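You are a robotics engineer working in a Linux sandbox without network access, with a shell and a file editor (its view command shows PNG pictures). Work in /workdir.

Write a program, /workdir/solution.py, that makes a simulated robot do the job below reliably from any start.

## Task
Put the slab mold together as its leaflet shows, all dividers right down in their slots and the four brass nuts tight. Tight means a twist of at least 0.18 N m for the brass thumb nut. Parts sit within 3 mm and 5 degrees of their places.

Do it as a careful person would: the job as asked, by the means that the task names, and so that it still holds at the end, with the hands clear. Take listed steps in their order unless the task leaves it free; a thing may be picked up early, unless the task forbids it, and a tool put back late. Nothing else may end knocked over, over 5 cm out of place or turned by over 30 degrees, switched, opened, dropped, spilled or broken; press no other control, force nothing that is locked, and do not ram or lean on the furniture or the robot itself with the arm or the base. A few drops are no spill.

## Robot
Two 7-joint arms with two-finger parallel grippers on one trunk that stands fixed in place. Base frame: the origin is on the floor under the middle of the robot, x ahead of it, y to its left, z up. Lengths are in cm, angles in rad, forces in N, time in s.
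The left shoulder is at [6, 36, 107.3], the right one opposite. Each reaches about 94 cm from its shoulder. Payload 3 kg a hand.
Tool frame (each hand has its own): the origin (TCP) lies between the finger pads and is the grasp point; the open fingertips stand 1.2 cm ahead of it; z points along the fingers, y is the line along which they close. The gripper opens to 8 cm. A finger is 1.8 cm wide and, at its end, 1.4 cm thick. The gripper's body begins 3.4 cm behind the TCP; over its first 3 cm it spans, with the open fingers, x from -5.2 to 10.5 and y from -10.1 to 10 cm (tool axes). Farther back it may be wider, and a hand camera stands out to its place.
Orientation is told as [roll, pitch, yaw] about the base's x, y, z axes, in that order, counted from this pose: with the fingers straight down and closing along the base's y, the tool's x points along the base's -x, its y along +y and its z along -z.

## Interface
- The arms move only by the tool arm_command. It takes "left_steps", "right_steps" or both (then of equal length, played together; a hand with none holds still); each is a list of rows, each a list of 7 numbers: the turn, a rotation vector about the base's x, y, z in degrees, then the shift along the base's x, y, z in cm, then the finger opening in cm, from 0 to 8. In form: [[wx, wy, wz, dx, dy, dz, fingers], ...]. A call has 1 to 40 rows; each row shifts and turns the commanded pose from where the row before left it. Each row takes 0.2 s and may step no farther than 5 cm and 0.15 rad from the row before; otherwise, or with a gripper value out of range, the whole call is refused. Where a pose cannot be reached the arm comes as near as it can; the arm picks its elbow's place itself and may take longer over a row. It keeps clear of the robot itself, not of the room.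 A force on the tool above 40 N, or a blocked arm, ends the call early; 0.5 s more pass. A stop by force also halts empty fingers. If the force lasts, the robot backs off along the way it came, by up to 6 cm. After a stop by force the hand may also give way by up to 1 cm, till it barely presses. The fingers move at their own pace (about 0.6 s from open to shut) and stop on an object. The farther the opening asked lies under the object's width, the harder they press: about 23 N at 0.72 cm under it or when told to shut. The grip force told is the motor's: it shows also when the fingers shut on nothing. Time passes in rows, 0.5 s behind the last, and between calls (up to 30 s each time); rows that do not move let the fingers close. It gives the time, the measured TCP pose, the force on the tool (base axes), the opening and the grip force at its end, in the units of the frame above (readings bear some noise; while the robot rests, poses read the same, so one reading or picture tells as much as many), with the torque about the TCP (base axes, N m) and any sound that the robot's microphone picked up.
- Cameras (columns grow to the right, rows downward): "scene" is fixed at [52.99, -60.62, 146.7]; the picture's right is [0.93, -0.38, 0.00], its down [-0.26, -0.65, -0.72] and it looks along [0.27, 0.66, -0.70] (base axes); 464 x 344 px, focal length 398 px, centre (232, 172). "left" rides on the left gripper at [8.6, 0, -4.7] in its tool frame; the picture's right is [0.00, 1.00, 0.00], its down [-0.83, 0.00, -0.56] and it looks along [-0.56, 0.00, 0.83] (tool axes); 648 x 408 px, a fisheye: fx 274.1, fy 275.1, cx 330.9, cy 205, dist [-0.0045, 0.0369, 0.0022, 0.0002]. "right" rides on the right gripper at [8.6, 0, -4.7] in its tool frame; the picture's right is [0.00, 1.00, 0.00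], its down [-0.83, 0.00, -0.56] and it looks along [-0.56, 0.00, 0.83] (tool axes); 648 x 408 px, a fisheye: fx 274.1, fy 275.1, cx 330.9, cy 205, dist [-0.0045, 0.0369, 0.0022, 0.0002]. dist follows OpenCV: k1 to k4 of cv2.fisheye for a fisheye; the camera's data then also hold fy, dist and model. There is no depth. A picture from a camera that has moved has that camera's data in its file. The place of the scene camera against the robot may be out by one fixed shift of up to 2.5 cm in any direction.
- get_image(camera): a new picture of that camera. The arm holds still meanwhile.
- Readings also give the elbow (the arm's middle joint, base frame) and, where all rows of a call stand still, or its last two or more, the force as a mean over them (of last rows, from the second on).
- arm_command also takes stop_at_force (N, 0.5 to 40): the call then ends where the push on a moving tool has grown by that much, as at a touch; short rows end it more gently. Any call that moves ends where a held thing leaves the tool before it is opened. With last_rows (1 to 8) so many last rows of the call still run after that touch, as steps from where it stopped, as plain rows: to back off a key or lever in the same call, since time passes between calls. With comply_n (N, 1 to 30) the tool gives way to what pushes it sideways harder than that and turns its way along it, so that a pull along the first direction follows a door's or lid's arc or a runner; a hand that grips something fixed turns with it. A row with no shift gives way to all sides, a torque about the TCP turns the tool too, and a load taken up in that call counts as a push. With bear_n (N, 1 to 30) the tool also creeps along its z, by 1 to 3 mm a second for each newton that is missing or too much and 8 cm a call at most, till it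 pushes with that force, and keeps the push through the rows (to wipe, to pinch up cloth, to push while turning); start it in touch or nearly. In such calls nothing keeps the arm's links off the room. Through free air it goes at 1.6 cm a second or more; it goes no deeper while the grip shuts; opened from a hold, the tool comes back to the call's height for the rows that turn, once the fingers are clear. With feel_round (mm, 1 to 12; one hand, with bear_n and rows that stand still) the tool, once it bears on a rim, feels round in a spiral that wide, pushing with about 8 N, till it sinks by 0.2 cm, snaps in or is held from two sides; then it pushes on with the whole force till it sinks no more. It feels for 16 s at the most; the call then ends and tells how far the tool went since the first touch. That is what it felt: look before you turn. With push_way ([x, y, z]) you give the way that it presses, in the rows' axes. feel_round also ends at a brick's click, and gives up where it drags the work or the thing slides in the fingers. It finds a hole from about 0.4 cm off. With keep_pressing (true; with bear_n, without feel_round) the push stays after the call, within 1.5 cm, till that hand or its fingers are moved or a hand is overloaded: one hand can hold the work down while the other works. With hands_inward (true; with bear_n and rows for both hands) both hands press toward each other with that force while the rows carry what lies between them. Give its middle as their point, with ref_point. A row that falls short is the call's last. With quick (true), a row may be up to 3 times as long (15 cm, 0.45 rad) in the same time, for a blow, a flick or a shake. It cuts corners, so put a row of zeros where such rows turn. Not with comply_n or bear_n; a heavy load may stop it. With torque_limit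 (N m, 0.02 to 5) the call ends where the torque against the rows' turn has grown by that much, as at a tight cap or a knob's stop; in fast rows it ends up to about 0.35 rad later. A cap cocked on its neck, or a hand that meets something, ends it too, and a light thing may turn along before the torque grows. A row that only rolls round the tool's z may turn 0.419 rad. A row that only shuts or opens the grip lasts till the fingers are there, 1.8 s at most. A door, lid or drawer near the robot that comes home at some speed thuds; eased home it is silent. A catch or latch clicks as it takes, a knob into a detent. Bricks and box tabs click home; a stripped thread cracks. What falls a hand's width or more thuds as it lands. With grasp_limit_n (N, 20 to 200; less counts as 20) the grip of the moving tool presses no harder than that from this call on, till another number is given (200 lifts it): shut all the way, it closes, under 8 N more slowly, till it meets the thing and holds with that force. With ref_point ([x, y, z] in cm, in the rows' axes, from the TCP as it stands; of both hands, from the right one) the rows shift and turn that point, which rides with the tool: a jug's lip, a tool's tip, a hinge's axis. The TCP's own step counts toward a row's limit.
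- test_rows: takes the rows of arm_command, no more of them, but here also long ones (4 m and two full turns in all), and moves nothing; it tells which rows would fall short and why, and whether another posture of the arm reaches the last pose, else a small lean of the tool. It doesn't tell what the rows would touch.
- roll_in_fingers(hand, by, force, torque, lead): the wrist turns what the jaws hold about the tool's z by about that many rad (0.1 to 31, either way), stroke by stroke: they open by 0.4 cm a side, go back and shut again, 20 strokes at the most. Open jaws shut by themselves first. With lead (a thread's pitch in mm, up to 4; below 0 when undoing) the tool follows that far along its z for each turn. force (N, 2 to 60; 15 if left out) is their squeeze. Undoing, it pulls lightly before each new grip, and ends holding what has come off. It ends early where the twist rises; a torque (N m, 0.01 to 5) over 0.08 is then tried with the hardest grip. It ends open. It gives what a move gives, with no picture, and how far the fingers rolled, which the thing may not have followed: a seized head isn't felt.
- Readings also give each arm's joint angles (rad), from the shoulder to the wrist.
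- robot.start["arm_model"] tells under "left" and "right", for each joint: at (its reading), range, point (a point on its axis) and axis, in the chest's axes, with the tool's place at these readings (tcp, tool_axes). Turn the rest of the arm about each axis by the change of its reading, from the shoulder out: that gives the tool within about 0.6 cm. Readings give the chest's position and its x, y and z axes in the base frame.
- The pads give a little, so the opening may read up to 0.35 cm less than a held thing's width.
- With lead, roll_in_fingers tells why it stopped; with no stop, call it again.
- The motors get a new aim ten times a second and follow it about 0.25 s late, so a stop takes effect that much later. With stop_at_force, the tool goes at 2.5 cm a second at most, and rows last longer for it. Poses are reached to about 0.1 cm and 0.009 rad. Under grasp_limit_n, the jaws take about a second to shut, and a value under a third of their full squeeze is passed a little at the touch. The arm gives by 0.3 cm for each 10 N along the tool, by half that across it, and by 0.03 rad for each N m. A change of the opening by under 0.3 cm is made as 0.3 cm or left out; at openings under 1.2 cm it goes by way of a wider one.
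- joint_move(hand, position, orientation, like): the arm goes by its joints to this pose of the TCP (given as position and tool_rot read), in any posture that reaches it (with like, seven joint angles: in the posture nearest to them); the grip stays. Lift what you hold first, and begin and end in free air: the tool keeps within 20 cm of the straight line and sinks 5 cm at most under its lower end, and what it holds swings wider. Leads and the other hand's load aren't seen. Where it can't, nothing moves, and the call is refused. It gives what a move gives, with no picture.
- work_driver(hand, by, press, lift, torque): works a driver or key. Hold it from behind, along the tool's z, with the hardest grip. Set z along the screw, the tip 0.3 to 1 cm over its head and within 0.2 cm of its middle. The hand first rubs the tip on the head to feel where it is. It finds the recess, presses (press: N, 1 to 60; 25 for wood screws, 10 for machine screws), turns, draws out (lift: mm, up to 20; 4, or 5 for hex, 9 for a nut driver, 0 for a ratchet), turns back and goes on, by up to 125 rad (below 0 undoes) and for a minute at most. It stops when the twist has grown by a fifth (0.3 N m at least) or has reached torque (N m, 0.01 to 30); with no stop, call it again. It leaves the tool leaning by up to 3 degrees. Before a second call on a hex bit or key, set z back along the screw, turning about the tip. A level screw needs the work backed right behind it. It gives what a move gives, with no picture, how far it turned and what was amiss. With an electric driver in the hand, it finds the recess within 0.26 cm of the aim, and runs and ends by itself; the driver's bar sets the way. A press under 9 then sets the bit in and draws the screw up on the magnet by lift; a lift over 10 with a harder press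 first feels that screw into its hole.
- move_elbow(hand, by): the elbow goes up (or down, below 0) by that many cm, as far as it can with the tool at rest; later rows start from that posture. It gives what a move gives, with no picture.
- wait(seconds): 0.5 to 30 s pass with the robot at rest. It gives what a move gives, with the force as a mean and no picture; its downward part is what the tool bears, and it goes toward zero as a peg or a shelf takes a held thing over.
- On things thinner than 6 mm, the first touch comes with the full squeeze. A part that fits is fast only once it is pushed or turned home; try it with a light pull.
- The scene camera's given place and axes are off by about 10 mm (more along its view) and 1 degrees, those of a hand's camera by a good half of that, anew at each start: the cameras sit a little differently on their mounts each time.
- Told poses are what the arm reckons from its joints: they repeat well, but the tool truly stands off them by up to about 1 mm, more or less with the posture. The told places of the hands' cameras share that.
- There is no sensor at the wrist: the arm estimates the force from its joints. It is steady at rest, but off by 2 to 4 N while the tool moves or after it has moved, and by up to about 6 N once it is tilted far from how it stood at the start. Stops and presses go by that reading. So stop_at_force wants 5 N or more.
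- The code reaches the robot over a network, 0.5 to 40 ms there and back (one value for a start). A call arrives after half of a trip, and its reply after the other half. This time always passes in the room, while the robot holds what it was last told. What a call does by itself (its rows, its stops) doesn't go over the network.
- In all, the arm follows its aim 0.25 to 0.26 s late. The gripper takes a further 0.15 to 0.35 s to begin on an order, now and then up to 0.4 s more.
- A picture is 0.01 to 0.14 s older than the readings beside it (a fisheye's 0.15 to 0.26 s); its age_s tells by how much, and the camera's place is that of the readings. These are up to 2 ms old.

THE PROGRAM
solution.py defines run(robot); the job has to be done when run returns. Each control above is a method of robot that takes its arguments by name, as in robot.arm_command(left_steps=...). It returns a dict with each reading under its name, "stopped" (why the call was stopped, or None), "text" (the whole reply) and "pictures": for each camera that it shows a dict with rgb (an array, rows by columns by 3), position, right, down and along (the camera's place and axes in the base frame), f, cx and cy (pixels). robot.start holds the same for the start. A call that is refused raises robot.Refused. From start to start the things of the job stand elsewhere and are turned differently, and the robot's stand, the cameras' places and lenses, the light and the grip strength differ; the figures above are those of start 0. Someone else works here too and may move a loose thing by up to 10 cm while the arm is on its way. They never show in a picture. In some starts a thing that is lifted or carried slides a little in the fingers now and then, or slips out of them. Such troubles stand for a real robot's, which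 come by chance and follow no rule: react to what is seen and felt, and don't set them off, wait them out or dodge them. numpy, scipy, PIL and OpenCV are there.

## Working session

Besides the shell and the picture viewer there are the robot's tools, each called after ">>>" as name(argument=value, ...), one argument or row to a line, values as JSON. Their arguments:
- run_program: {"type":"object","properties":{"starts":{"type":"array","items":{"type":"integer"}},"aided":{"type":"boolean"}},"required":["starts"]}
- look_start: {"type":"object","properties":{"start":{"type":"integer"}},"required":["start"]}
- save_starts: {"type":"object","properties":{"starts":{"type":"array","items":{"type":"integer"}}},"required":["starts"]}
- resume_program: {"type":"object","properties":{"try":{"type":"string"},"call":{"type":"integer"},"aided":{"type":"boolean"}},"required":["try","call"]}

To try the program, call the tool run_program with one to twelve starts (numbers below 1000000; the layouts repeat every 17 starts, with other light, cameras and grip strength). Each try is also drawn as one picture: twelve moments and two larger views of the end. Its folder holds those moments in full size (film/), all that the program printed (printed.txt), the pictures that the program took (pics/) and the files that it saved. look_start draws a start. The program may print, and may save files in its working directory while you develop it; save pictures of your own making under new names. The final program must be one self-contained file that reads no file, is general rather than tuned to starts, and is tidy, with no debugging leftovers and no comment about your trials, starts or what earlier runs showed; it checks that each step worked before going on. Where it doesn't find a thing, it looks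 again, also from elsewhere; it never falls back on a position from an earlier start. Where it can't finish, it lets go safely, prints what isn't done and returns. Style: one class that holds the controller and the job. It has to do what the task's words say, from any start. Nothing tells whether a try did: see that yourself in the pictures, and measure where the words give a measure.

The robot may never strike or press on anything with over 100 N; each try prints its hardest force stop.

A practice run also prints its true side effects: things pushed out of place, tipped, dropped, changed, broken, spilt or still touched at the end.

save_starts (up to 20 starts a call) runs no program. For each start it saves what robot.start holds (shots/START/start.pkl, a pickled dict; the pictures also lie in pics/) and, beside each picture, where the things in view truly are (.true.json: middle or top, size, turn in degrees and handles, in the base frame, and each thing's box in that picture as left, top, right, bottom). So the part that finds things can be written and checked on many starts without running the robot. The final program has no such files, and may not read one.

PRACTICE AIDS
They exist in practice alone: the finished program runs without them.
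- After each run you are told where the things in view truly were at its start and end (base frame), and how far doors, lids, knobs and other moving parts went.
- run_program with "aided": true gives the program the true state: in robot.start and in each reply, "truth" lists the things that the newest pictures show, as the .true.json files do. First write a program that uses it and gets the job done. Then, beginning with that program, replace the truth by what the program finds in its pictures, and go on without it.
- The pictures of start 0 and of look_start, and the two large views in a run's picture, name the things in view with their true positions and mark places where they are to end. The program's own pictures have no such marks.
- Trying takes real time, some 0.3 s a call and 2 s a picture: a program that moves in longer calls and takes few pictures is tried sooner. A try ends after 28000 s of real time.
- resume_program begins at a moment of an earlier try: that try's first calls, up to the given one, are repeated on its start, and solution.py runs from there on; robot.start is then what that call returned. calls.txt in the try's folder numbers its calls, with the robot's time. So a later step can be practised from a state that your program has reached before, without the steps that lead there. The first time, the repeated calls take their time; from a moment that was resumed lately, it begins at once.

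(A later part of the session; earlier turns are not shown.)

```bash
cd /workdir && cat src/a_head.py src/b_see.py
```

```text
"""Puts the slab mold together: long walls, short walls, long dividers, cross dividers, nuts.

Each part is a small model of boxes and cylinders. Its pose comes from fitting the model's edges to the pictures
of the hand cameras, which are first calibrated on the mold's base. Lengths are in cm, angles in rad, and poses
are 4 x 4 matrices. A part's frame has its origin under its middle, x along its length, and its grooves on -y.
"""
from contextlib import suppress
from functools import partial
from itertools import product
from types import SimpleNamespace as Record

import cv2
import numpy as np
from scipy import ndimage
from scipy.spatial.transform import Rotation

SIDE, OTHER = {'left': 1, 'right': -1}, {'left': 'right', 'right': 'left'}
DOWN = np.diag([-1., 1, -1, 1])
AREA = (54, 104, -38, 66)
ARM, WRIST, WRIST_OFFSET = 71.9, 20.7, 8.8
TRAVEL, HEADROOM = 15.5, 10.
FINGERTIP = 1.17
TIGHT = .25
SPACING = np.array([.15, .06, .15])

TABLE, WHITE, BROWN, BLUE, YELLOW, BRASS, STEEL, WOOD, DARK, HAND, ANY, LIT = range(12)
TOP_COLOUR = np.array([(140, 145, 145), (225, 220, 205), (140, 95, 75), (70, 110, 155), (190, 155, 55),
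                       (210, 175, 70), (150, 150, 150), (150, 110, 65), (30, 20, 16), (90, 90, 90)], float)
SIDE_COLOUR = TOP_COLOUR * np.array([1, .62, .55, .55, .6, .6, .8, .6, 1, 1])[:, None]

PLATE, WALL, STUD_TOP, NUT = 2.2, 4., 7.5, 1.4
STUD_X, STUD_Y, SHORT_X, BLUE_Y, YELLOW_X = 11.25, 6.9, 9.6, 2.05, (-5.49, -1.83, 1.83, 5.49)
HOLDER_FLOOR, HOLDER_PITCH = .6, 3.28
COUNT = {'long': 2, 'short': 2, 'blue': 2, 'yellow': 4, 'nut': 4}
TAKER = {'short': 'long', 'blue': 'short', 'yellow': 'long'}
STRIDE = {'long': 1.85, 'short': 1.35, 'blue': 2.1, 'yellow': 1.4}
WALLS, DIVIDERS = ('long', 'short'), ('blue', 'yellow')
NAME = {'long': 'long wall', 'short': 'short wall', 'blue': 'long divider', 'yellow': 'cross divider', 'nut': 'nut'}

# How far a pose may be off before a fit: along, across, up, roll, pitch, yaw.
ON_TABLE = (.5, .5, .05, .006, .003, .05)
IN_HOLDER = (.5, .5, .05, .06, .003, .05)
ANYHOW = (.5, .5, .5, .15, .15, .15)
ASTRAY = (.3, .3, .3, .04, .02, .02)
GRASPED = (.3, .1, .06, .002, .004, .002)
IN_MOLD = (.08, .08, .1, .01, .005, .006)
BASE_SPREAD = (.3, .3, .04, .001, .001, .02)
ARM_SPREAD = (.05, .05, .05, .0015, .0015, .0015)

inv, norm = np.linalg.inv, np.linalg.norm


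def pose(shift=(0, 0, 0), turn=(0, 0, 0)):
    frame = np.eye(4)
    frame[:3, :3], frame[:3, 3] = Rotation.from_rotvec(turn).as_matrix(), shift
    return frame


def level(x, y, z, yaw=0.):
    return pose((x, y, z), (0, 0, yaw))


def raised(frame, height):
    return pose((0, 0, height)) @ frame


def tool(place, yaw, lean=0.):
    """A tool pose with the fingers down; a positive lean lifts the camera."""
    return level(*place, yaw) @ pose(turn=(0, lean, 0)) @ DOWN


def apply(frame, points):
    return np.asarray(points) @ frame[:3, :3].T + frame[:3, 3]


def twist(frame):
    return np.r_[frame[:3, 3], Rotation.from_matrix(frame[:3, :3]).as_rotvec()]


def heading(frame):
    return np.arctan2(frame[1, 0], frame[0, 0])


def wrapped(angle):
    return (angle + np.pi) % (2 * np.pi) - np.pi


def ramp(value, start, end):
    return np.clip((value - start) / (end - start), 0, 1)


def told_camera(shot):
    camera = pose(shot['position'])
    camera[:3, :3] = Rotation.from_matrix(np.c_[shot['right'], shot['down'], shot['along']]).as_matrix()
    return camera


def link(frame, spread=None):
    """A pose that a fit may change, with the spread (3 shifts, 3 turns) of the belief in it; None is fixed."""
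    return Record(frame=frame.copy(), belief=frame.copy(), spread=spread)


def product_of(links):
    frame = np.eye(4)
    for item in links:
        frame = frame @ item.frame
    return frame


def comb(length, y0, y1, z0, z1, cuts=()):
    """The boxes that are left of a bar after the cuts, each given as (middle, width)."""
    ends = [-length / 2] + [e for x, w in sorted(cuts) for e in (x - w / 2, x + w / 2)] + [length / 2]
    return [((a, y0, z0), (b, y1, z1)) for a, b in zip(ends[::2], ends[1::2])]


def skin_of(boxes, posts=()):
    """Points all over the outside of boxes and posts."""
    points = []
    for low, high in boxes:
        grid = np.array(list(product(*(np.linspace(a, b, int((b - a) / .6) + 2) for a, b in zip(low, high)))))
        points.extend(grid[((grid == low) | (grid == high)).any(1)])
    for (x, y, radius, foot, top, _), angle in product(posts, np.arange(24) * np.pi / 12):
        heights = np.linspace(foot, top, int((top - foot) / .6) + 2)
        points.extend((x + radius * np.cos(angle), y + radius * np.sin(angle), z) for z in heights)
    return np.array(points)


def solid(material, sharp, blunt=(), posts=(), holes=(), rounding=0.):
    """A shape of boxes and upright posts (x, y, radius, foot, top, material), with points along its edges.

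    The blunt boxes stand for chamfered or rounded parts: their crosswise edges don't show.
    """
    boxes = np.array([*sharp, *blunt], float).reshape(-1, 2, 3)
    points, tangents, outward = [], [], []
    for (number, (low, high)), axis, a, b in product(enumerate(boxes), range(3), (0, 1), (0, 1)):
        if axis == 1 and number >= len(sharp):
            continue
        across, count = [k for k in range(3) if k != axis], max(1, round((high - low)[axis] / SPACING[axis]))
        line = np.tile(low, (count, 1))
        line[:, across] += (high - low)[across] * (a, b)
        line[:, axis] += (np.arange(count) + .5) * (high - low)[axis] / count
        corners = np.dot(list(product((-1, 1), repeat=2)), np.eye(3)[across])
        beside = (line[:, None] - .01 * corners)[:, :, None]
        filled = ((beside > boxes[:, 0]) & (beside < boxes[:, 1])).all(3).any(2)
        edge = filled.sum(1) % 2 == 1
        points.append(line[edge])
        tangents.append(np.tile(np.eye(3)[axis], (edge.sum(), 1)))
        outward.append((filled @ corners * (filled.sum(1, keepdims=True) == 1))[edge])
    for x, y, radius, z in [(*ring[:3], z) for ring in (*posts, *holes) for z in ring[3:5]]:
        angle = np.linspace(0, 2 * np.pi, int(radius * 52), endpoint=False)
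        points.append(np.c_[x + radius * np.cos(angle), y + radius * np.sin(angle), z + 0 * angle])
        tangents.append(np.c_[-np.sin(angle), np.cos(angle), 0 * angle])
        outward.append(0 * points[-1])
    points = np.vstack(points)
    return Record(material=material, boxes=boxes, posts=posts, holes=holes, rounding=rounding, points=points,
                  tangents=np.vstack(tangents), outward=np.vstack(outward), skin=skin_of(boxes, posts),
                  bounds=np.array([points.min(0), points.max(0)]))


def mold_shapes():
    narrow, pair = [(x, .45) for x in YELLOW_X], [(-BLUE_Y, .45), (BLUE_Y, .45)]
    wide, mouths = [(-SHORT_X, 1.35), (SHORT_X, 1.35)], [(x, .72) for x in YELLOW_X]
    tab, tab_top = comb(2.6, -.15, .15, WALL, 5.4), comb(2.6, -.15, .15, 5.4, 5.9)
    studs = [(a * STUD_X, b * STUD_Y, .3, PLATE, STUD_TOP, STEEL) for a in (-1, 1) for b in (-1, 1)]
    return {
        'base': solid(WHITE, comb(26, -8.6, 8.6, 0, PLATE), posts=studs, rounding=.1),
        'long': solid(BROWN, comb(24.4, -.3, .9, 0, WALL) + comb(24.4, -.9, -.3, 0, WALL, narrow + wide),
                      holes=[(a * STUD_X, 0, .37, 0, WALL) for a in (-1, 1)], rounding=.1),
        'short': solid(BROWN, comb(13, -.1, .6, 0, WALL) + comb(13, -.6, -.1, 0, WALL, pair), rounding=.1),
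        'blue': solid(BLUE, comb(18.8, -.15, .15, 0, 1.9) + comb(18.8, -.15, .15, 1.9, 3.85, [(x, .42) for x in YELLOW_X])
                      + comb(18.8, -.15, .15, 3.85, WALL, [(0, 18)]) + tab,
                      comb(18, -.15, .15, 3.85, WALL, mouths) + tab_top),
        'yellow': solid(YELLOW, comb(13, -.15, .15, 2, WALL) + comb(13, -.15, .15, 0, 2, pair) + tab, tab_top),
        'nut': solid(BRASS, [], posts=[(0, 0, 1.25, .4, NUT, BRASS), (0, 0, .5, 0, .4, BRASS)],
                     holes=[(0, 0, .34, .4, NUT)]),
        'holder': solid(WOOD, comb(11.2, -9.5, 9.5, 0, HOLDER_FLOOR) + comb(9.6, -9.5, 9.5, HOLDER_FLOOR, 1.8, [(0, 6.4)]))}


def gripper_boxes(width, extra=0.):
    """The gripper at an opening as boxes in the tool frame, each grown by the extra."""
    boxes = [((-1.3, -10.2, -5), (1.3, 10.2, -3.4)), ((-3, -10.2, -10), (3, 10.2, -4.2)),
             ((-5.2, -1.5, -8.2), (0, 1.5, -4.3)), ((0, -1.5, -12), (10.5, 1.5, -5.4)),
             ((7.6, -1.5, -8), (9.6, 1.5, -4.7)), ((-5, -5, -28), (5, 5, -10))]
    finger = (0, 1.4, -.7, FINGERTIP), (0, 1.7, -1.1, -.7), (.1, 2.1, -1.7, -1.1), (.3, 2.6, -3.4, -1.7)
    for side, (y0, y1, z0, z1) in product((-1, 1), finger):
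        near, far = sorted(side * (width / 2 + np.array([y0, y1])))
        boxes.append(((-.9, near, z0), (.9, far, z1)))
    return np.array(boxes) + np.array([[-extra], [extra]])


def lowest(frame, boxes):
    """The height of the lowest corner of each box, given in a frame."""
    return frame[2, 3] + (boxes * frame[2, :3]).min(1).sum(1)


def posture(shape, quarter):
    """The pose in which a shape rests on a level frame after so many quarter turns about its length."""
    frame = pose(turn=(quarter * np.pi / 2, 0, 0)) @ pose((0, 0, -min(WALL, shape.bounds[1, 2]) / 2))
    return raised(frame, -lowest(frame, shape.bounds[None])[0])


def box_distance(points, boxes):
    """The signed distance from each point to the nearest box."""
    gap = abs(points[:, None] - boxes.mean(1)) - (boxes[:, 1] - boxes[:, 0]) / 2
    return (norm(np.maximum(gap, 0), axis=2) + np.minimum(gap.max(2), 0)).min(1)


def slab_hits(origin, directions, boxes):
    """Where rays enter each box, where they leave it, and where they enter its three slabs."""
    scale = 1 / np.where(abs(directions) < 1e-9, 1e-9, directions)[:, None]
    first, second = (boxes[:, 0] - origin) * scale, (boxes[:, 1] - origin) * scale
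    entries = np.minimum(first, second)
    return entries.max(2), np.maximum(first, second).min(2), entries


def shape_hits(shape, origin, directions):
    """The depth, the normal and the material at which rays in the shape's frame meet it."""
    rows = np.arange(len(directions))
    depth, normal = np.full(len(rows), np.inf), np.zeros((len(rows), 3))
    material = np.full(len(rows), shape.material)
    if len(shape.boxes):
        enter, leave, entries = slab_hits(origin, directions, shape.boxes)
        enter = np.where((enter < leave) & (enter > 0), enter, np.inf)
        depth, axis = enter.min(1), entries[rows, enter.argmin(1)].argmax(1)
        normal[rows, axis] = -np.sign(directions[rows, axis])
    for x, y, radius, foot, top, skin in shape.posts:
        offset, flat, rise = origin[:2] - (x, y), directions[:, :2], directions[:, 2] + 1e-12
        square, half = (flat ** 2).sum(1) + 1e-12, flat @ offset
        root = np.sqrt(np.maximum(half ** 2 - square * (offset @ offset - radius ** 2), 0))
        caps, mantle = np.sort([(foot - origin[2]) / rise, (top - origin[2]) / rise], 0), (-half - root) / square
        enter = np.maximum(caps[0], mantle)
        hit = (enter < np.minimum(caps[1], (root - half) / square)) & (enter > 0) & (enter < depth)
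        outward = np.where((caps[0] > mantle)[:, None], np.outer(-np.sign(rise), (0, 0, 1)),
                           np.c_[(offset + enter[:, None] * flat) / radius, 0 * rise])
        depth[hit], normal[hit], material[hit] = enter[hit], outward[hit], skin
    spot = origin + np.where(np.isfinite(depth), depth, 0)[:, None] * directions
    for x, y, radius, _, _ in shape.holes:
        material[(norm(spot[:, :2] - (x, y), axis=1) < radius) & (abs(normal[:, 2]) > .5)] = DARK
    if shape.material == BROWN:
        material[((spot > shape.bounds[0] + .01) & (spot < shape.bounds[1] - .01)).all(1)] = DARK
    return depth, normal, material


def cast(origin, directions, scene, table):
    """Follows rays into a list of (shape, pose); gives their depth, the index met, its material and its normal."""
    depth = np.where(directions[:, 2] < -1e-3, (table - .02 - origin[2]) / np.minimum(directions[:, 2], -1e-3), 1e4)
    index, material = np.full(len(depth), -1), np.full(len(depth), TABLE)
    normals = np.tile((0, 0, 1.), (len(depth), 1))
    for k, (shape, frame) in enumerate(scene):
        start, ways = (origin - frame[:3, 3]) @ frame[:3, :3], directions @ frame[:3, :3]
        enter, leave, _ = slab_hits(start, ways, shape.bounds[None])
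        near = np.flatnonzero((enter[:, 0] < np.minimum(leave[:, 0], depth)) & (leave[:, 0] > 0))
        if len(near):
            reach, normal, skin = shape_hits(shape, start, ways[near])
            hit = reach < depth[near]
            rays = near[hit]
            depth[rays], index[rays], material[rays] = reach[hit], k, skin[hit]
            normals[rays] = normal[hit] @ frame[:3, :3].T
    return depth, index, material, normals


def fisheye(lens, angle):
    return angle * np.polyval([*lens.dist[::-1], 1], angle ** 2)


def project(lens, points):
    """The pixels of points given in the camera's frame."""
    radius = np.hypot(points[..., 0], points[..., 1]) + 1e-12
    scale = fisheye(lens, np.arctan2(radius, points[..., 2]).clip(0, 1.6)) / radius
    return lens.centre + lens.focal * points[..., :2] * scale[..., None]


def rays_of(lens, pixels):
    """The unit directions of pixels in the camera's frame."""
    flat, angles = (pixels - lens.centre) / lens.focal, np.linspace(0, 1.6, 400)
    radius = norm(flat, axis=-1, keepdims=True) + 1e-12
    angle = np.interp(radius, fisheye(lens, angles), angles)
    return np.concatenate([np.sin(angle) * flat / radius, np.cos(angle)], -1)


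def in_picture(lens, pixels):
    return ((pixels > 5) & (pixels < lens.size - 6)).all(-1) & (norm((pixels - lens.centre) / lens.focal, axis=-1) < 1.1)


def tone(colour):
    """Colours on a scale on which a shadow shifts all three channels alike."""
    return np.log(np.maximum(colour, 0) + 25)


def colour_classes(image):
    """How much each pixel of a balanced picture looks like each material, from 0 to 255."""
    smooth = cv2.GaussianBlur(image, (0, 0), .8)
    log = np.log(smooth + 6)
    red, blue = log[..., 0] - log[..., 1], log[..., 2] - log[..., 1]
    tint, hue, light = np.hypot(red, blue), np.degrees(np.arctan2(-blue, red)), smooth.mean(2) / 144
    classes = {ANY: np.maximum(ramp(tint, .1, .16), ramp(light, 1.2, 1.35)),
               LIT: ramp(light, .7, .9),
               WHITE: ramp(tint, .24, .18) * ramp(light, 1.12, 1.3),
               BROWN: ramp(tint, .14, .22) * ramp(hue, 5, 15) * ramp(hue, 52, 44),
               BLUE: ramp(-red, .08, .14) * ramp(blue - red, .05, .15),
               YELLOW: ramp(tint, .3, .5) * ramp(hue, 62, 70) * ramp(hue, 110, 100),
               WOOD: ramp(tint, .2, .3) * ramp(hue, 30, 40) * ramp(hue, 80, 70)}
    classes[BRASS] = np.maximum(classes[YELLOW], ramp(light, 1.15, 1.35) * ramp(abs(hue - 85), 35, 25))
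    return {material: np.uint8(255 * share) for material, share in classes.items()}


class MoldBuilder:
    """The controller and the job."""
< truncated lines 309-337 >
...(kind=kind, shape=self.shapes[kind], link=link(frame, spread), carrier=None, slot=None)

    def rest(self, part, carrier, frame, spread):
        part.carrier = carrier
        part.link = link(frame if carrier is None else inv(self.where(carrier)) @ frame, spread)

    def forget(self, *things):
        self.things = [other for other in self.things if all(other is not thing for thing in things)]

    def fitted(self, *kinds):
        """The parts in the mold, or those of some kinds."""
        return [thing for thing in self.things if thing.slot is not None and thing.kind in (kinds or COUNT)]

    def loose(self, *kinds):
        """The things that lie about, or those of some kinds."""
        return [thing for thing in self.things if thing.slot is None and not isinstance(thing.carrier, str)
                and thing.kind in (kinds or (*COUNT, 'holder'))]

    def load(self, hand):
        """The part in a hand, if there is one."""
        return next((thing for thing in self.things if thing.carrier == hand), None)

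    @staticmethod
    def in_hand(part):
        """A held part's pose in the tool's frame."""
        return part.link.frame @ part.grasp.frame

    def chain(self, thing, view=None):
        if thing.carrier is None:
            return [thing.link]
        if thing.carrier is self.base:
            return [self.base.link, thing.link]
        return [view.arms[thing.carrier] if view else link(self.tool_pose(thing.carrier)), thing.link, thing.grasp]

    def where(self, thing, view=None):
        return product_of(self.chain(thing, view))

    def camera_chain(self, view):
        return [view.arms[view.hand], self.mount[view.hand]]

    def camera(self, view):
        return product_of(self.camera_chain(view))

    def scene(self, view, things):
        """The things, and after them both grippers, as they stood for this picture."""
        return ([(thing.shape, self.where(thing, view)) for thing in things]
                + [(view.grippers[hand], view.arms[hand].frame) for hand in SIDE])

    # ------------------------------------------------------------------ pictures

    def look(self, hand, spread=None):
        """A picture by a hand at rest. With a spread, fits may take the arm to be so far off its reading."""
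        self.reading = self.robot.wait(seconds=.6)
        shot = self.robot.get_image(camera=hand)['pictures'][hand]
        view = Record(hand=hand, lens=self.lens[hand], arms={}, grippers={})
        for other in SIDE:
            boxes = gripper_boxes(self.reading[other + '_grip_width'], .15)
            boxes = np.delete(boxes, (3, 4), 0) if other == hand else boxes
            view.arms[other] = link(self.tool_pose(other))
            view.grippers[other] = Record(material=HAND, boxes=boxes, posts=(), holes=(),
                                          bounds=np.array([boxes[:, 0].min(0), boxes[:, 1].max(0)]))
        view.arms[hand] = link(told_camera(shot) @ inv(self.mount[hand].belief), spread)
        self.balance_colours(view, np.float32(shot['rgb']))
        view.image = shot['rgb'] * self.balance[hand]
        view.classes = colour_classes(view.image)
        return view

    def visible(self, view, points, things=()):
        """The pixels of points, and whether each is in the picture and hidden by neither a thing nor a gripper."""
        camera = self.camera(view)
        pixels = project(view.lens, apply(inv(camera), points))
        seen = in_picture(view.lens, pixels)
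        ways = points[seen] - camera[:3, 3]
        distance = norm(ways, axis=1)
        seen[seen] = cast(camera[:3, 3], ways / distance[:, None], self.scene(view, things), 0)[0] > distance - .06
        return pixels, seen

    def balance_colours(self, view, raw):
        """Sets the camera's colour gains so that the bare table takes on its usual colour."""
        points = np.array(list(product(np.arange(59., 95), np.arange(-27., 44), [self.table])))
        pixels, seen = self.visible(view, points, self.things)
        column, row = pixels[seen].round().astype(int).T
        log = np.log(raw[row, column] + 4)
        log = log[(np.ptp(log, axis=1) < .25) & (log.mean(1) > 3.8)]
        if len(log) > 40:
            usual = np.percentile(log, 40, axis=0)
            for _ in range(3):
                usual = np.median(log[np.argsort(np.ptp(log - usual, axis=1) + .3 * abs((log - usual).mean(1)))
                                      [:len(log) // 2]], 0)
            self.balance[view.hand] = np.float32(TOP_COLOUR[TABLE] / (np.exp(usual) - 4))

    # ------------------------------------------------------------------ fitting edges

    def expected_edges(self, view, scene, index, spacing):
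        """The points on one shape's edges that should show in the picture, with the colour step across each."""
        (shape, frame), camera = scene[index], self.camera(view)
        eye, local = camera[:3, 3], inv(camera) @ frame
        points, tangents = [shape.points], [shape.tangents]
        for x, y, radius, foot, top, _ in shape.posts:
            away, z = inv(local)[:2, 3] - (x, y), np.arange(foot + .075, top, .15)
            for side in (-1, 1) if norm(away) > 1.05 * radius else ():
                angle = np.arctan2(away[1], away[0]) + side * np.arccos(radius / norm(away))
                points.append(np.c_[x + radius * np.cos(angle) + 0 * z, y + radius * np.sin(angle) + 0 * z, z])
                tangents.append(np.tile((0, 0, 1.), (len(z), 1)))
        points, tangents = np.vstack(points), np.vstack(tangents)
        outward = np.vstack([shape.outward, 0 * points[len(shape.points):]])
        pixels = project(view.lens, apply(local, points))
        along = (project(view.lens, apply(local, points + .1 * SPACING * tangents)) - pixels) * 10
        keep = in_picture(view.lens, pixels) & (np.arange(len(points)) * .618034 % 1 < norm(along, axis=1) / spacing)
        ways = apply(frame, points[keep]) - eye
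        distance = norm(ways, axis=1)
        keep[keep] = cast(eye, ways / distance[:, None], scene, self.table)[0] > distance - .06
        points, tangents, outward, pixels, along = (a[keep] for a in (points, tangents, outward, pixels, along))
        along /= norm(along, axis=1, keepdims=True)
        across = along[:, ::-1] * (1, -1)
        probes = pixels[:, None] + across[:, None] * np.array([-1.6, -.4, .4, 1.6, -3, 3])[:, None]
        rays = rays_of(view.lens, probes).reshape(-1, 3) @ camera[:3, :3].T
        _, met, material, normals = cast(eye, rays, scene, self.table)
        upward, grazing = normals[:, 2:].clip(0, 1), (abs((normals * rays).sum(1)) < .12) & (met >= 0)
        colour = tone(TOP_COLOUR[material] * upward + SIDE_COLOUR[material] * (1 - upward)).reshape(-1, 6, 3)
        met, material, grazing = (a.reshape(-1, 6) for a in (met, material, grazing))
        step = colour[:, 2] - colour[:, 1]
        size = norm(step, axis=1)
        uneven = norm(colour[:, 0] - colour[:, 1], axis=1) + norm(colour[:, 3] - colour[:, 2], axis=1)
        keep = ((size > .2) & (uneven < .35 * size) & (material != HAND).all(1) & (met[:, 1:3] == index).any(1)
                & ~grazing[:, 1:3].any(1))
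        aside = np.cross(tangents, points - inv(local)[:3, 3])
        aside /= norm(aside, axis=1, keepdims=True)
        jut = (aside * outward).sum(1, keepdims=True)
        points = (points - shape.rounding * aside * np.where(abs(jut) > 1, jut - np.sign(jut), .29 * jut))[keep]
        return Record(points=points, pixels=project(view.lens, apply(local, points)), along=along[keep], across=across[keep],
                      step=step[keep], lengthwise=abs(tangents[keep, 0]) > .999, crosswise=abs(tangents[keep, 1]) > .999)

    @staticmethod
    def measure_edges(view, edges, search):
        """Finds each expected edge within so many pixels; sets where it was found and how much that counts."""
        shifts, rows = np.arange(-search - 2, search + 2.01, .5), np.arange(len(edges.pixels))
        spots = (edges.pixels[:, None, None] + edges.across[:, None, None] * shifts[:, None, None]
                 + edges.along[:, None, None] * np.array([[-.8], [.8]])).reshape(len(rows), -1, 2)
        profile = cv2.remap(view.image, np.float32(spots), None, cv2.INTER_CUBIC).reshape(len(rows), -1, 2, 3).mean(2)
        way = edges.step - .9 * edges.step.mean(1, keepdims=True)
        way /= norm(way, axis=1, keepdims=True)
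        size = (edges.step * way).sum(1, keepdims=True)
        slope = 2 * ndimage.gaussian_filter1d((tone(profile) * way[:, None]).sum(2), 1.3, order=1)
        peaks = slope * (slope == ndimage.maximum_filter1d(slope, 3)) * (abs(shifts) <= search)
        best = (np.minimum(peaks, .25 * size) * np.exp(-.5 * (shifts / search) ** 2)).argmax(1).clip(3, len(shifts) - 4)
        edges.weight = ramp(peaks[rows, best] - np.maximum(.018, .04 * size[:, 0]), 0, .03)
        light = ndimage.gaussian_filter1d((profile.clip(0) / 255) ** 2.2, 1.3, axis=1, order=1)
        slope = (light * light[rows, best][:, None]).sum(2)
        for _ in range(2):
            best = best - 1 + np.argmax([slope[rows, best + k] for k in (-1, 0, 1)], 0)
        before, peak, after = (slope[rows, best + k] for k in (-1, 0, 1))
        shift = shifts[best] + .25 * ((before - after) / np.minimum(before - 2 * peak + after, -1e-14)).clip(-1, 1)
        edges.found = edges.pixels + edges.across * shift[:, None]

    def edge_equations(self, edges, columns):
        """Sets the edges' misses in pixels and gives their derivatives by the links that have columns."""
        view, chain = edges.view, self.chain(edges.thing, edges.view)
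        to_camera, world = inv(self.camera(view)), apply(product_of(chain), edges.points)
        pixels = project(view.lens, apply(to_camera, world[:, None] + np.r_[[[0, 0, 0]], np.eye(3) * 1e-3]))
        edges.miss = ((edges.found - pixels[:, 0]) * edges.across).sum(1)
        gradient = ((pixels[:, 1:] - pixels[:, :1]) * edges.across[:, None]).sum(2) * 1e3
        slopes = np.zeros((len(world), 6 * len(columns)))
        for sign, links in ((1, chain), (-1, self.camera_chain(view))):
            for k, item in enumerate(links):
                if id(item) in columns:
                    frame, first = product_of(links[:k + 1]), columns[id(item)]
                    local = gradient @ frame[:3, :3]
                    slopes[:, first:first + 6] += sign * np.c_[local, np.cross(apply(inv(frame), world), local)]
        if self.edge_on(edges.thing):
            slopes[np.ix_(~edges.crosswise, columns[id(edges.thing.link)] + np.array([0, 2, 4]))] = 0
        return slopes

    def fit(self, views, things, searches=(6, 3, 2)):
        """Fits the things' poses to the pictures, searching ever nearer; sets how well each one matches.

        A pose that is known much better than the width of a search is held fixed in it.
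        """
        present = things + [other for other in self.things if all(other is not thing for thing in things)]
        links = [item for view in views for item in self.camera_chain(view)] + [thing.link for thing in things]
        for search in searches:
            free = list({id(item): item for item in links
                         if item.spread is not None and 40 * max(item.spread[:3]) >= search}.values())
            columns, priors = {id(item): 6 * k for k, item in enumerate(free)}, [inv(item.belief) for item in free]
            stiffness = np.concatenate([item.spread for item in free]) ** -2.
            measured = []
            for view in views:
                scene = self.scene(view, present)
                for index, thing in enumerate(things):
                    edges = self.expected_edges(view, scene, index, max(1.5, search / 2))
                    if len(edges.points):
                        edges.view, edges.thing = view, thing
                        self.measure_edges(view, edges, search)
                        measured.append(edges)
            for round_ in range(4):
                matrix = np.diag(stiffness)
                pull = -stiffness * np.concatenate([twist(prior @ item.frame) for prior, item in zip(priors, free)])
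                for edges in measured:
                    slopes = self.edge_equations(edges, columns)
                    weight = edges.weight / (1 + (edges.miss / max(.4, search / (2 + round_))) ** 2) / .36
                    matrix += slopes.T @ (slopes * weight[:, None])
                    pull += slopes.T @ (weight * edges.miss)
                for item, change in zip(free, np.linalg.solve(matrix, pull).reshape(-1, 2, 3)):
                    item.frame = item.frame @ pose(*change)
        for thing in things:
            self.rate(thing, [edges for edges in measured if edges.thing is thing or edges.thing.carrier is thing])
            if thing.carrier is None:
                thing.link.belief = pose(np.r_[(thing.link.frame - thing.link.belief)[:2, 3], 0]) @ thing.link.belief
        return measured

    def measure(self, views, things, searches=(12, 6, 3, 2), reach=0):
        """Fits things to new pictures and tells whether the first matches; what doesn't match keeps its pose.

        With a reach, the first is also tried from so many steps off to each side.
        """
        first, before = things[0], [(thing.link.frame, thing.link.belief) for thing in things]
        for shift in sorted(product(range(-reach, reach + 1), range(-reach, reach + 1), [0]), key=norm):
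            first.link.frame, first.link.belief = (frame @ pose(.8 * np.array(shift)) for frame in before[0])
            self.fit(views, things, searches)
            for thing, poses in zip(things, before):
                thing.matches = thing.shown > 15 and thing.match > (.5 if any(shift) or thing is self.base else .3)
                if not (thing.matches and first.matches):
                    thing.link.frame, thing.link.belief = poses
            if first.matches:
                break
        return first.matches

    def rate(self, thing, measured):
        """Sets the number of a thing's edge points in view, the share that match, and the matches less the misses."""
        good = np.concatenate([[]] + [(abs(edges.miss) < 1) & (edges.weight > .2) for edges in measured])
        lengthwise, crosswise = (np.concatenate([[]] + [getattr(edges, way) for edges in measured]) > 0
                                 for way in ('lengthwise', 'crosswise'))
        thing.shown, thing.support = len(good), 2 * good.sum() - len(good)
        groups = (lengthwise, crosswise) if self.edge_on(thing) else (lengthwise, ~lengthwise)
        thing.match = min((good[group].sum() + 2) / (group.sum() + 4) for group in groups
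                          if group.sum() >= len(good) / 50)

    @staticmethod
    def edge_on(thing):
        """Whether a part is held by its faces, so that only its crosswise edges tell where it sits in their plane."""
        return isinstance(thing.carrier, str) and thing.kind != 'nut' and abs(thing.grasp.frame[1, 1]) > .9
```

```bash
cd /workdir && sed -n 1,36p src/b_see.py; cat src/c_find.py
```

```text
class MoldBuilder:
    """The controller and the job."""

    def __init__(self, robot):
        self.robot, self.reading = robot, robot.start
        self.shapes, self.things, self.base, self.home = mold_shapes(), [], None, None
        self.table, self.ground, self.random = 74., None, np.random.default_rng(0)
        self.clutter = self.scenery = np.zeros((0, 3))
        chest = np.array(self.reading['chest position'])
        self.shoulder = {hand: chest + robot.start['arm_model'][hand]['point'][0] for hand in SIDE}
        self.aim = {hand: self.tool_pose(hand) for hand in SIDE}
        self.opening = {hand: 8. for hand in SIDE}
        self.parked, self.sweeps, self.failed_picks = set(), 0, []
        self.balance = {hand: np.ones(3, np.float32) for hand in SIDE}
        self.lens, self.mount = {}, {}
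        for hand in SIDE:
            shot = robot.start['pictures'][hand]
            self.mount[hand] = link(inv(self.aim[hand]) @ told_camera(shot))
            self.lens[hand] = Record(centre=np.array([shot['cx'], shot['cy']]), dist=np.array(shot['dist']),
                                     focal=np.array([shot['f'], shot['fy']]), size=np.array(shot['rgb'].shape[1::-1]))

    # ------------------------------------------------------------------ things and their poses

    def tool_pose(self, hand):
        turn = Rotation.from_euler('xyz', self.reading[hand + '_tool_rot']).as_rotvec()
        return pose(self.reading[hand + '_position'], turn) @ DOWN

    def thing(self, kind, frame, spread=None):
        """A thing rides on the table (carrier None), on the base, or in a hand (carrier is the hand's name)."""
        spread = spread or (IN_HOLDER if kind in DIVIDERS else ON_TABLE)
        return Record(kind=kind, shape=self.shapes[kind], link=link(frame, spread), carrier=None, slot=None)

    def rest(self, part, carrier, frame, spread):
        part.carrier = carrier
        part.link = link(frame if carrier is None else inv(self.where(carrier)) @ frame, spread)


    # ------------------------------------------------------------------ finding things

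    def render(self, views):
        """Notes for each picture which material the known things and the grippers put at each pixel, and how far."""
        for view in views:
            camera, (width, height) = self.camera(view), view.lens.size
            pixels = np.mgrid[:height:2, :width:2][::-1].transpose(1, 2, 0) + .5
            scene, rays = self.scene(view, self.things), rays_of(view.lens, pixels).reshape(-1, 3) @ camera[:3, :3].T
            depth, met, _, _ = cast(camera[:3, 3], rays, scene, self.table - 1)
            materials = np.uint8([shape.material for shape, _ in scene] + [TABLE])[met]
            view.known, view.depth = (chart.reshape(pixels.shape[:2]).repeat(2, 0).repeat(2, 1)
                                      for chart in (materials, np.float32(depth)))

    def evidence(self, views, material, heights, cell, area=AREA):
        """Points over the table, with how much they show a material that nothing explains, and how well they show."""
        axes = np.arange(*area[:2], cell), np.arange(*area[2:], cell), self.table + np.array(heights)
        points = np.stack(np.meshgrid(*axes, indexing='ij'), -1)
        total, count = np.zeros(points.shape[:3]), np.zeros(points.shape[:3])
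        for view in views:
            camera, alike = self.camera(view), (YELLOW, BRASS) if material in (YELLOW, BRASS) else (material,)
            explained = view.known != TABLE if material == ANY else np.isin(view.known, (*alike, HAND))
            explained = cv2.dilate(np.uint8(explained), np.ones((7, 7), np.uint8)) > 0
            distance = norm(points - camera[:3, 3], axis=-1)
            steep = (camera[2, 3] - points[..., 2]) / distance
            used = steep > .45
            pixels = project(view.lens, apply(inv(camera), points[used]))
            column, row = pixels.clip(0, view.lens.size - 1).round().astype(int).T
            shown = in_picture(view.lens, pixels) & ~explained[row, column] & (distance[used] < view.depth[row, column])
            total[used] += steep[used] ** 4 * shown * view.classes[material][row, column] / 255
            count[used] += steep[used] ** 4 * shown
        return Record(points=points, share=total / (count + .03), count=count, vote=(2 * total - count) / (count + 1e-6))

    @staticmethod
    def footprints(chart, cell, length, width, rim):
        """The places (score, x, y, yaw) at which a rectangle stands out from its rim in a map, the best first."""
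        half = int((np.hypot(length, width) / 2 + rim) / cell) + 2
        x, y = np.mgrid[-half:half + 1, -half:half + 1] * cell
        best, best_yaw = np.full(chart.shape, -1.), np.zeros(chart.shape)
        for yaw in np.arange(0, np.pi, .04 if length > width else 4):
            along, across = x * np.cos(yaw) + y * np.sin(yaw), y * np.cos(yaw) - x * np.sin(yaw)
            beyond = np.maximum(abs(along) - length / 2, abs(across) - width / 2)
            inside, around = ramp(beyond, cell / 2, -cell / 2), (beyond > cell) & (beyond < rim + cell)
            ends = around & (abs(along) > length / 2) & (abs(across) < max(width / 2, cell))
            kernel = inside / inside.sum() - .6 * around / around.sum() - .15 * ends / ends.sum()
            score = cv2.filter2D(chart, -1, kernel, borderType=cv2.BORDER_CONSTANT)
            best_yaw[score > best], best = yaw, np.maximum(score, best)
        peaks = np.argwhere((best == ndimage.maximum_filter(best, int(2.5 / cell))) & (best > .25))
        return sorted(((best[i, j], AREA[0] + i * cell, AREA[2] + j * cell, best_yaw[i, j]) for i, j in peaks),
                      reverse=True)

    def nearest_views(self, views, frame, count=6):
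        def cost(view):
            return norm((self.camera(view) - frame)[:3, 3]) + 100 * (not self.visible(view, frame[None, :3, 3])[1][0])
        return sorted(views, key=cost)[:count]

    def coloured(self, views, thing):
        """The share of a thing's faces that show its colour."""
        others, low, high = [other for other in self.things if other is not thing], *thing.shape.bounds
        points = np.array(list(product(*[np.linspace(a, b, int((b - a) / .5) + 3)[1:-1] for a, b in zip(low, high)])))
        points = points[box_distance(points, thing.shape.boxes) < -.1] if len(thing.shape.boxes) else points
        shares = [1] * 3
        for view in views:
            pixels, seen = self.visible(view, apply(self.where(thing, view), points), others)
            column, row = pixels[seen].round().astype(int).T
            shares.extend(view.classes[thing.shape.material][row, column] / 255)
        return np.mean(shares)

    def overlaps(self, thing):
        """Whether the thing reaches well into the base or into a part that is already known."""
        points = apply(self.where(thing), thing.shape.bounds.mean(0) * (1, 1, .6) + np.outer(
            np.linspace(-.4, .4, 9), (np.ptp(thing.shape.bounds[:, 0]), 0, 0)))
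        return any((box_distance(apply(inv(self.where(other)), points), other.shape.boxes if other.kind != 'nut'
                                 else other.shape.bounds[None]) < .1).mean() > .3
                   for other in self.things if other.kind != 'holder')

    def missing(self):
        return [kind for kind, count in COUNT.items() if sum(thing.kind == kind for thing in self.things) < count]

    def base_places(self, views, material):
        """The poses at which something of the base's size stands, the likeliest first."""
        self.render(views)
        chart = self.evidence(views, material, [PLATE], .5).share[..., 0]
        return [level(x, y, self.table, yaw) for _, x, y, yaw in self.footprints(chart, .5, 26, 17.2, 2)]

    def calibrate(self, views):
        """Fits the base, the table's height and both cameras' mounts to the pictures; tells whether they match."""
        base = self.base
        views = [view for view in views if norm(self.camera(view)[:2, 3] - base.link.frame[:2, 3]) < 26]
        for mount in self.mount.values():
            mount.frame, mount.spread = mount.belief, (.6, .6, 1.5, .01, .01, .01)
        for height, searches in ((.01, (20, 14, 9)), (.5, (8, 5, 3, 2, 2))):
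            base.link.spread = (1, 1, height, .001, .001, .1)
            self.fit(views, [base], searches)
        for mount in self.mount.values():
            mount.spread = None
        if base.match > .55:
            self.table = base.link.frame[2, 3]
            base.link = link(level(*base.link.frame[:3, 3], heading(base.link.frame)), BASE_SPREAD)
        return base.match > .55

    def find_mold(self, views):
        """Measures the base with the parts in it, seeking it anew if it has been moved."""
        mold, known, before = [self.base] + self.fitted(), self.things, self.where(self.base)
        if self.measure(self.nearest_views(views, self.where(self.base)), mold):
            return
        self.things = []
        places, self.things = self.base_places(views, ANY), known
        for frame in places[:4]:
            turn = np.pi * (frame[:2, 0] @ before[:2, 0] < 0)
            self.rest(self.base, None, frame @ pose(turn=(0, 0, turn)), BASE_SPREAD)
            if self.measure(self.nearest_views(views, self.where(self.base)), mold, reach=1):
                return
        self.rest(self.base, None, before, BASE_SPREAD)

    def best_fit(self, guesses, views):
        """Fits rival guesses for one thing to the nearest pictures and gives the one that they bear out best."""
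        views = self.nearest_views(views, self.where(guesses[0]))
        for guess in guesses:
            self.fit(views, [guess], (8, 5, 3, 2))
        best = max(guesses, key=lambda guess: guess.support)
        best.colour = self.coloured(views, best)
        return best

    def confirm(self, views, things):
        """Fits things once more, and forgets those that the pictures don't bear out."""
        for thing in things:
            self.best_fit([thing], views)
        self.forget(*(thing for thing in things
                      if thing.match < (.4 if thing.kind in ('nut', 'holder') else .6)
                      or thing.colour < (.4 if thing.kind == 'holder' else .6)))

    def find_parts(self, views):
        """Adds the missing parts that these pictures show standing on the table or in the holder."""
        added = []
        for kind in self.missing():
            self.render(views)
            length, width, height = np.ptp(self.shapes[kind].bounds, axis=0)
            foot, top = HOLDER_FLOOR * (kind in DIVIDERS), min(height, WALL)
            chart = self.evidence(views, self.shapes[kind].material, foot + top * np.array([.5, .9]), .25).share.mean(2)
            size, fitted = (2.3, 2.3) if kind == 'nut' else (length, width), []
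            for _, x, y, yaw in self.footprints(chart, .25, *size, 1.)[:25 if kind == 'nut' else 6]:
                guesses = [self.thing(kind, level(x, y, self.table + foot, yaw + turn))
                           for turn in (0, np.pi)[:1 + (kind in WALLS)]]
                if not self.overlaps(guesses[0]):
                    fitted.append(self.best_fit(guesses, views))
            for part in sorted(fitted, key=lambda part: -part.match * part.colour):
                if kind in self.missing() and part.match > .25 and part.colour > .4 and not self.overlaps(part):
                    self.things.append(part)
                    added.append(part)
        self.find_holder(views, [part for part in added if part.kind in DIVIDERS])
        self.confirm(views, added)

    def find_holder(self, views, dividers):
        """The holder lies under the dividers that stand; it is tried with each of its slots at the first of them."""
        if dividers and not self.loose('holder'):
            under = level(*dividers[0].link.frame[:2, 3], self.table, heading(dividers[0].link.frame))
            guesses = [self.thing('holder', under @ pose((0, (k - 2.5) * HOLDER_PITCH, 0))) for k in range(6)]
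            holder = self.best_fit(guesses, views)
            if holder.colour > .4:
                self.things.append(holder)

    def patches(self, views, kind):
        """The places where most of a kind's colour shows unexplained; the ones clear of the scenery come first."""
        self.render(views)
        seen = self.evidence(views, self.shapes[kind].material, np.arange(.2, 10, .7), .7)
        chart = (ramp(seen.share, .5, .9) * ramp(seen.count, 0, .5)).max(2)
        chart = ndimage.gaussian_filter(chart, np.ptp(self.shapes[kind].bounds[:, 0]) / 5 + .5)
        places = []
        for i, j in np.argwhere((chart == ndimage.maximum_filter(chart, 7)) & (chart > .04)):
            place = seen.points[i, j, 0]
            apart = norm(self.scenery[:, :2] - place[:2], axis=1).min(initial=9) > 1.5
            places.append((-chart[i, j] * (1 if apart else .1) * (1 if place[0] < 98 else .1), place))
        return [place for _, place in sorted(places, key=lambda place: place[0])]

    def outline_pose(self, views, shape, place):
        """The pose near a place at which a shape covers most of its colour and least else; a swarm seeks it."""
        views, size, middle = self.nearest_views(views, pose(place), 9), np.ptp(shape.bounds, axis=0), shape.bounds.mean(0)
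        self.render(views)
        area, cell = np.add.outer(place[:2], (.65 * size[0] + 3) * np.array([-1, 1])).ravel(), .15 + size[0] / 150
        seen = [self.evidence([view], shape.material, np.arange(-.1, 13, cell), cell, area) for view in views]
        grid, votes = seen[0].points, np.stack([np.float32(one.vote) for one in seen], -1)
        votes[:, :, 0] = votes[:, :, -1] = votes[:, [0, -1]] = votes[[0, -1]] = -1
        sights = np.array([self.camera(view)[:3, 3] - place for view in views])
        sights /= norm(sights, axis=1, keepdims=True)
        random, odds = self.random, np.exp(1.5 * np.float64(votes.sum(-1)).ravel())
        points = random.choice(shape.skin, 150) - middle
        centres = random.choice(grid.reshape(-1, 3), 3000, p=odds / odds.sum())
        turns = Rotation.from_quat(random.normal(size=(len(centres), 4)))
        for scale in np.geomspace(1, .04, 40):
            spots = points @ turns.as_matrix().transpose(0, 2, 1) + centres[:, None] - grid[0, 0, 0]
            cells = (spots / cell).round().astype(int).clip(0, np.array(grid.shape[:3]) - 1)
            score = (votes[tuple(cells.T)].mean(0) * (abs(sights @ turns.as_matrix()) @ (1 / size))).sum(1)
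            best = np.argsort(-score)[:len(centres) // 4].repeat(4)
            noise = scale * random.normal(size=(len(best), 6)) * (np.arange(len(best)) % 4 > 0)[:, None]
            centres = centres[best] + .8 * noise[:, :3]
            turns = turns[best] * Rotation.from_rotvec(noise[:, 3:] * (.7, 3 / size[0], 3 / size[0]))
        return pose(centres[0], turns[0].as_rotvec()) @ pose(-middle)

    def find_stray(self, views, kind, place):
        """Adds a part that lies anyhow near a place, trying it every way round; tells whether there is one."""
        shape, nut = self.shapes[kind], kind == 'nut'
        middle = pose((0, 0, min(WALL, shape.bounds[1, 2]) / 2))
        turns = [(k * np.pi / 2, 0, 0) for k in range(0, 4, 1 + (kind in DIVIDERS))] + [(0, 1.57, 0), (0, -1.57, 0)] * nut
        changes = ([middle @ pose(turn=turn) @ inv(middle) for turn in turns],
                   [pose((x, 0, 0)) for x in np.arange(-3, 4) * shape.bounds[1, 0] / 14])
        for _ in range(2):
            frame = self.outline_pose(views, shape, place)
            for rivals in changes:
                part = self.best_fit([self.thing(kind, frame @ change, ANYHOW) for change in rivals], views)
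                frame = self.where(part)
            if part.match > .4 and part.colour > .6 and not self.overlaps(part):
                if kind in WALLS and frame[2, 2] < 0:
                    frame = frame @ pose((0, 0, WALL), (0, np.pi, 0))
                spot = (inv(self.where(self.base)) @ frame @ middle)[:2, 3]
                self.rest(part, self.base if (abs(spot) < self.base.shape.bounds[1, :2]).all() else None, frame, ASTRAY)
                self.things.append(part)
                return True
        return False

    def map_table(self, views):
        """Notes the outline of the table's top, and the outside of everything else that stands on it as points."""
        self.render(views)
        if self.ground is None:
            seen = self.evidence(views, LIT, [0], 1.)
            lit = (seen.share > .5) & (seen.points[..., 0] < 92)
            patches = ndimage.label(ndimage.binary_opening(lit[..., 0]))[0]
            top = np.bincount(patches.ravel())[patches] * (patches > 0) > 60
            self.ground = cv2.convexHull(np.float32(seen.points[top][:, 0, :2]))
        seen = self.evidence(views, ANY, (.7, 1.7, 2.7, 3.7, 4.7, 6, 8, 11, 14), 1.)
        filled = np.logical_and.accumulate(seen.share > .75, axis=2)
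        self.clutter = seen.points[filled & ~ndimage.binary_erosion(filled)]

    def margin(self, thing, frame):
        """How far inside the table's edge a thing at this pose stands."""
        corners = apply(frame, list(product(*thing.shape.bounds.T)))
        return min(cv2.pointPolygonTest(self.ground, corner[:2].tolist(), True) for corner in corners)
```

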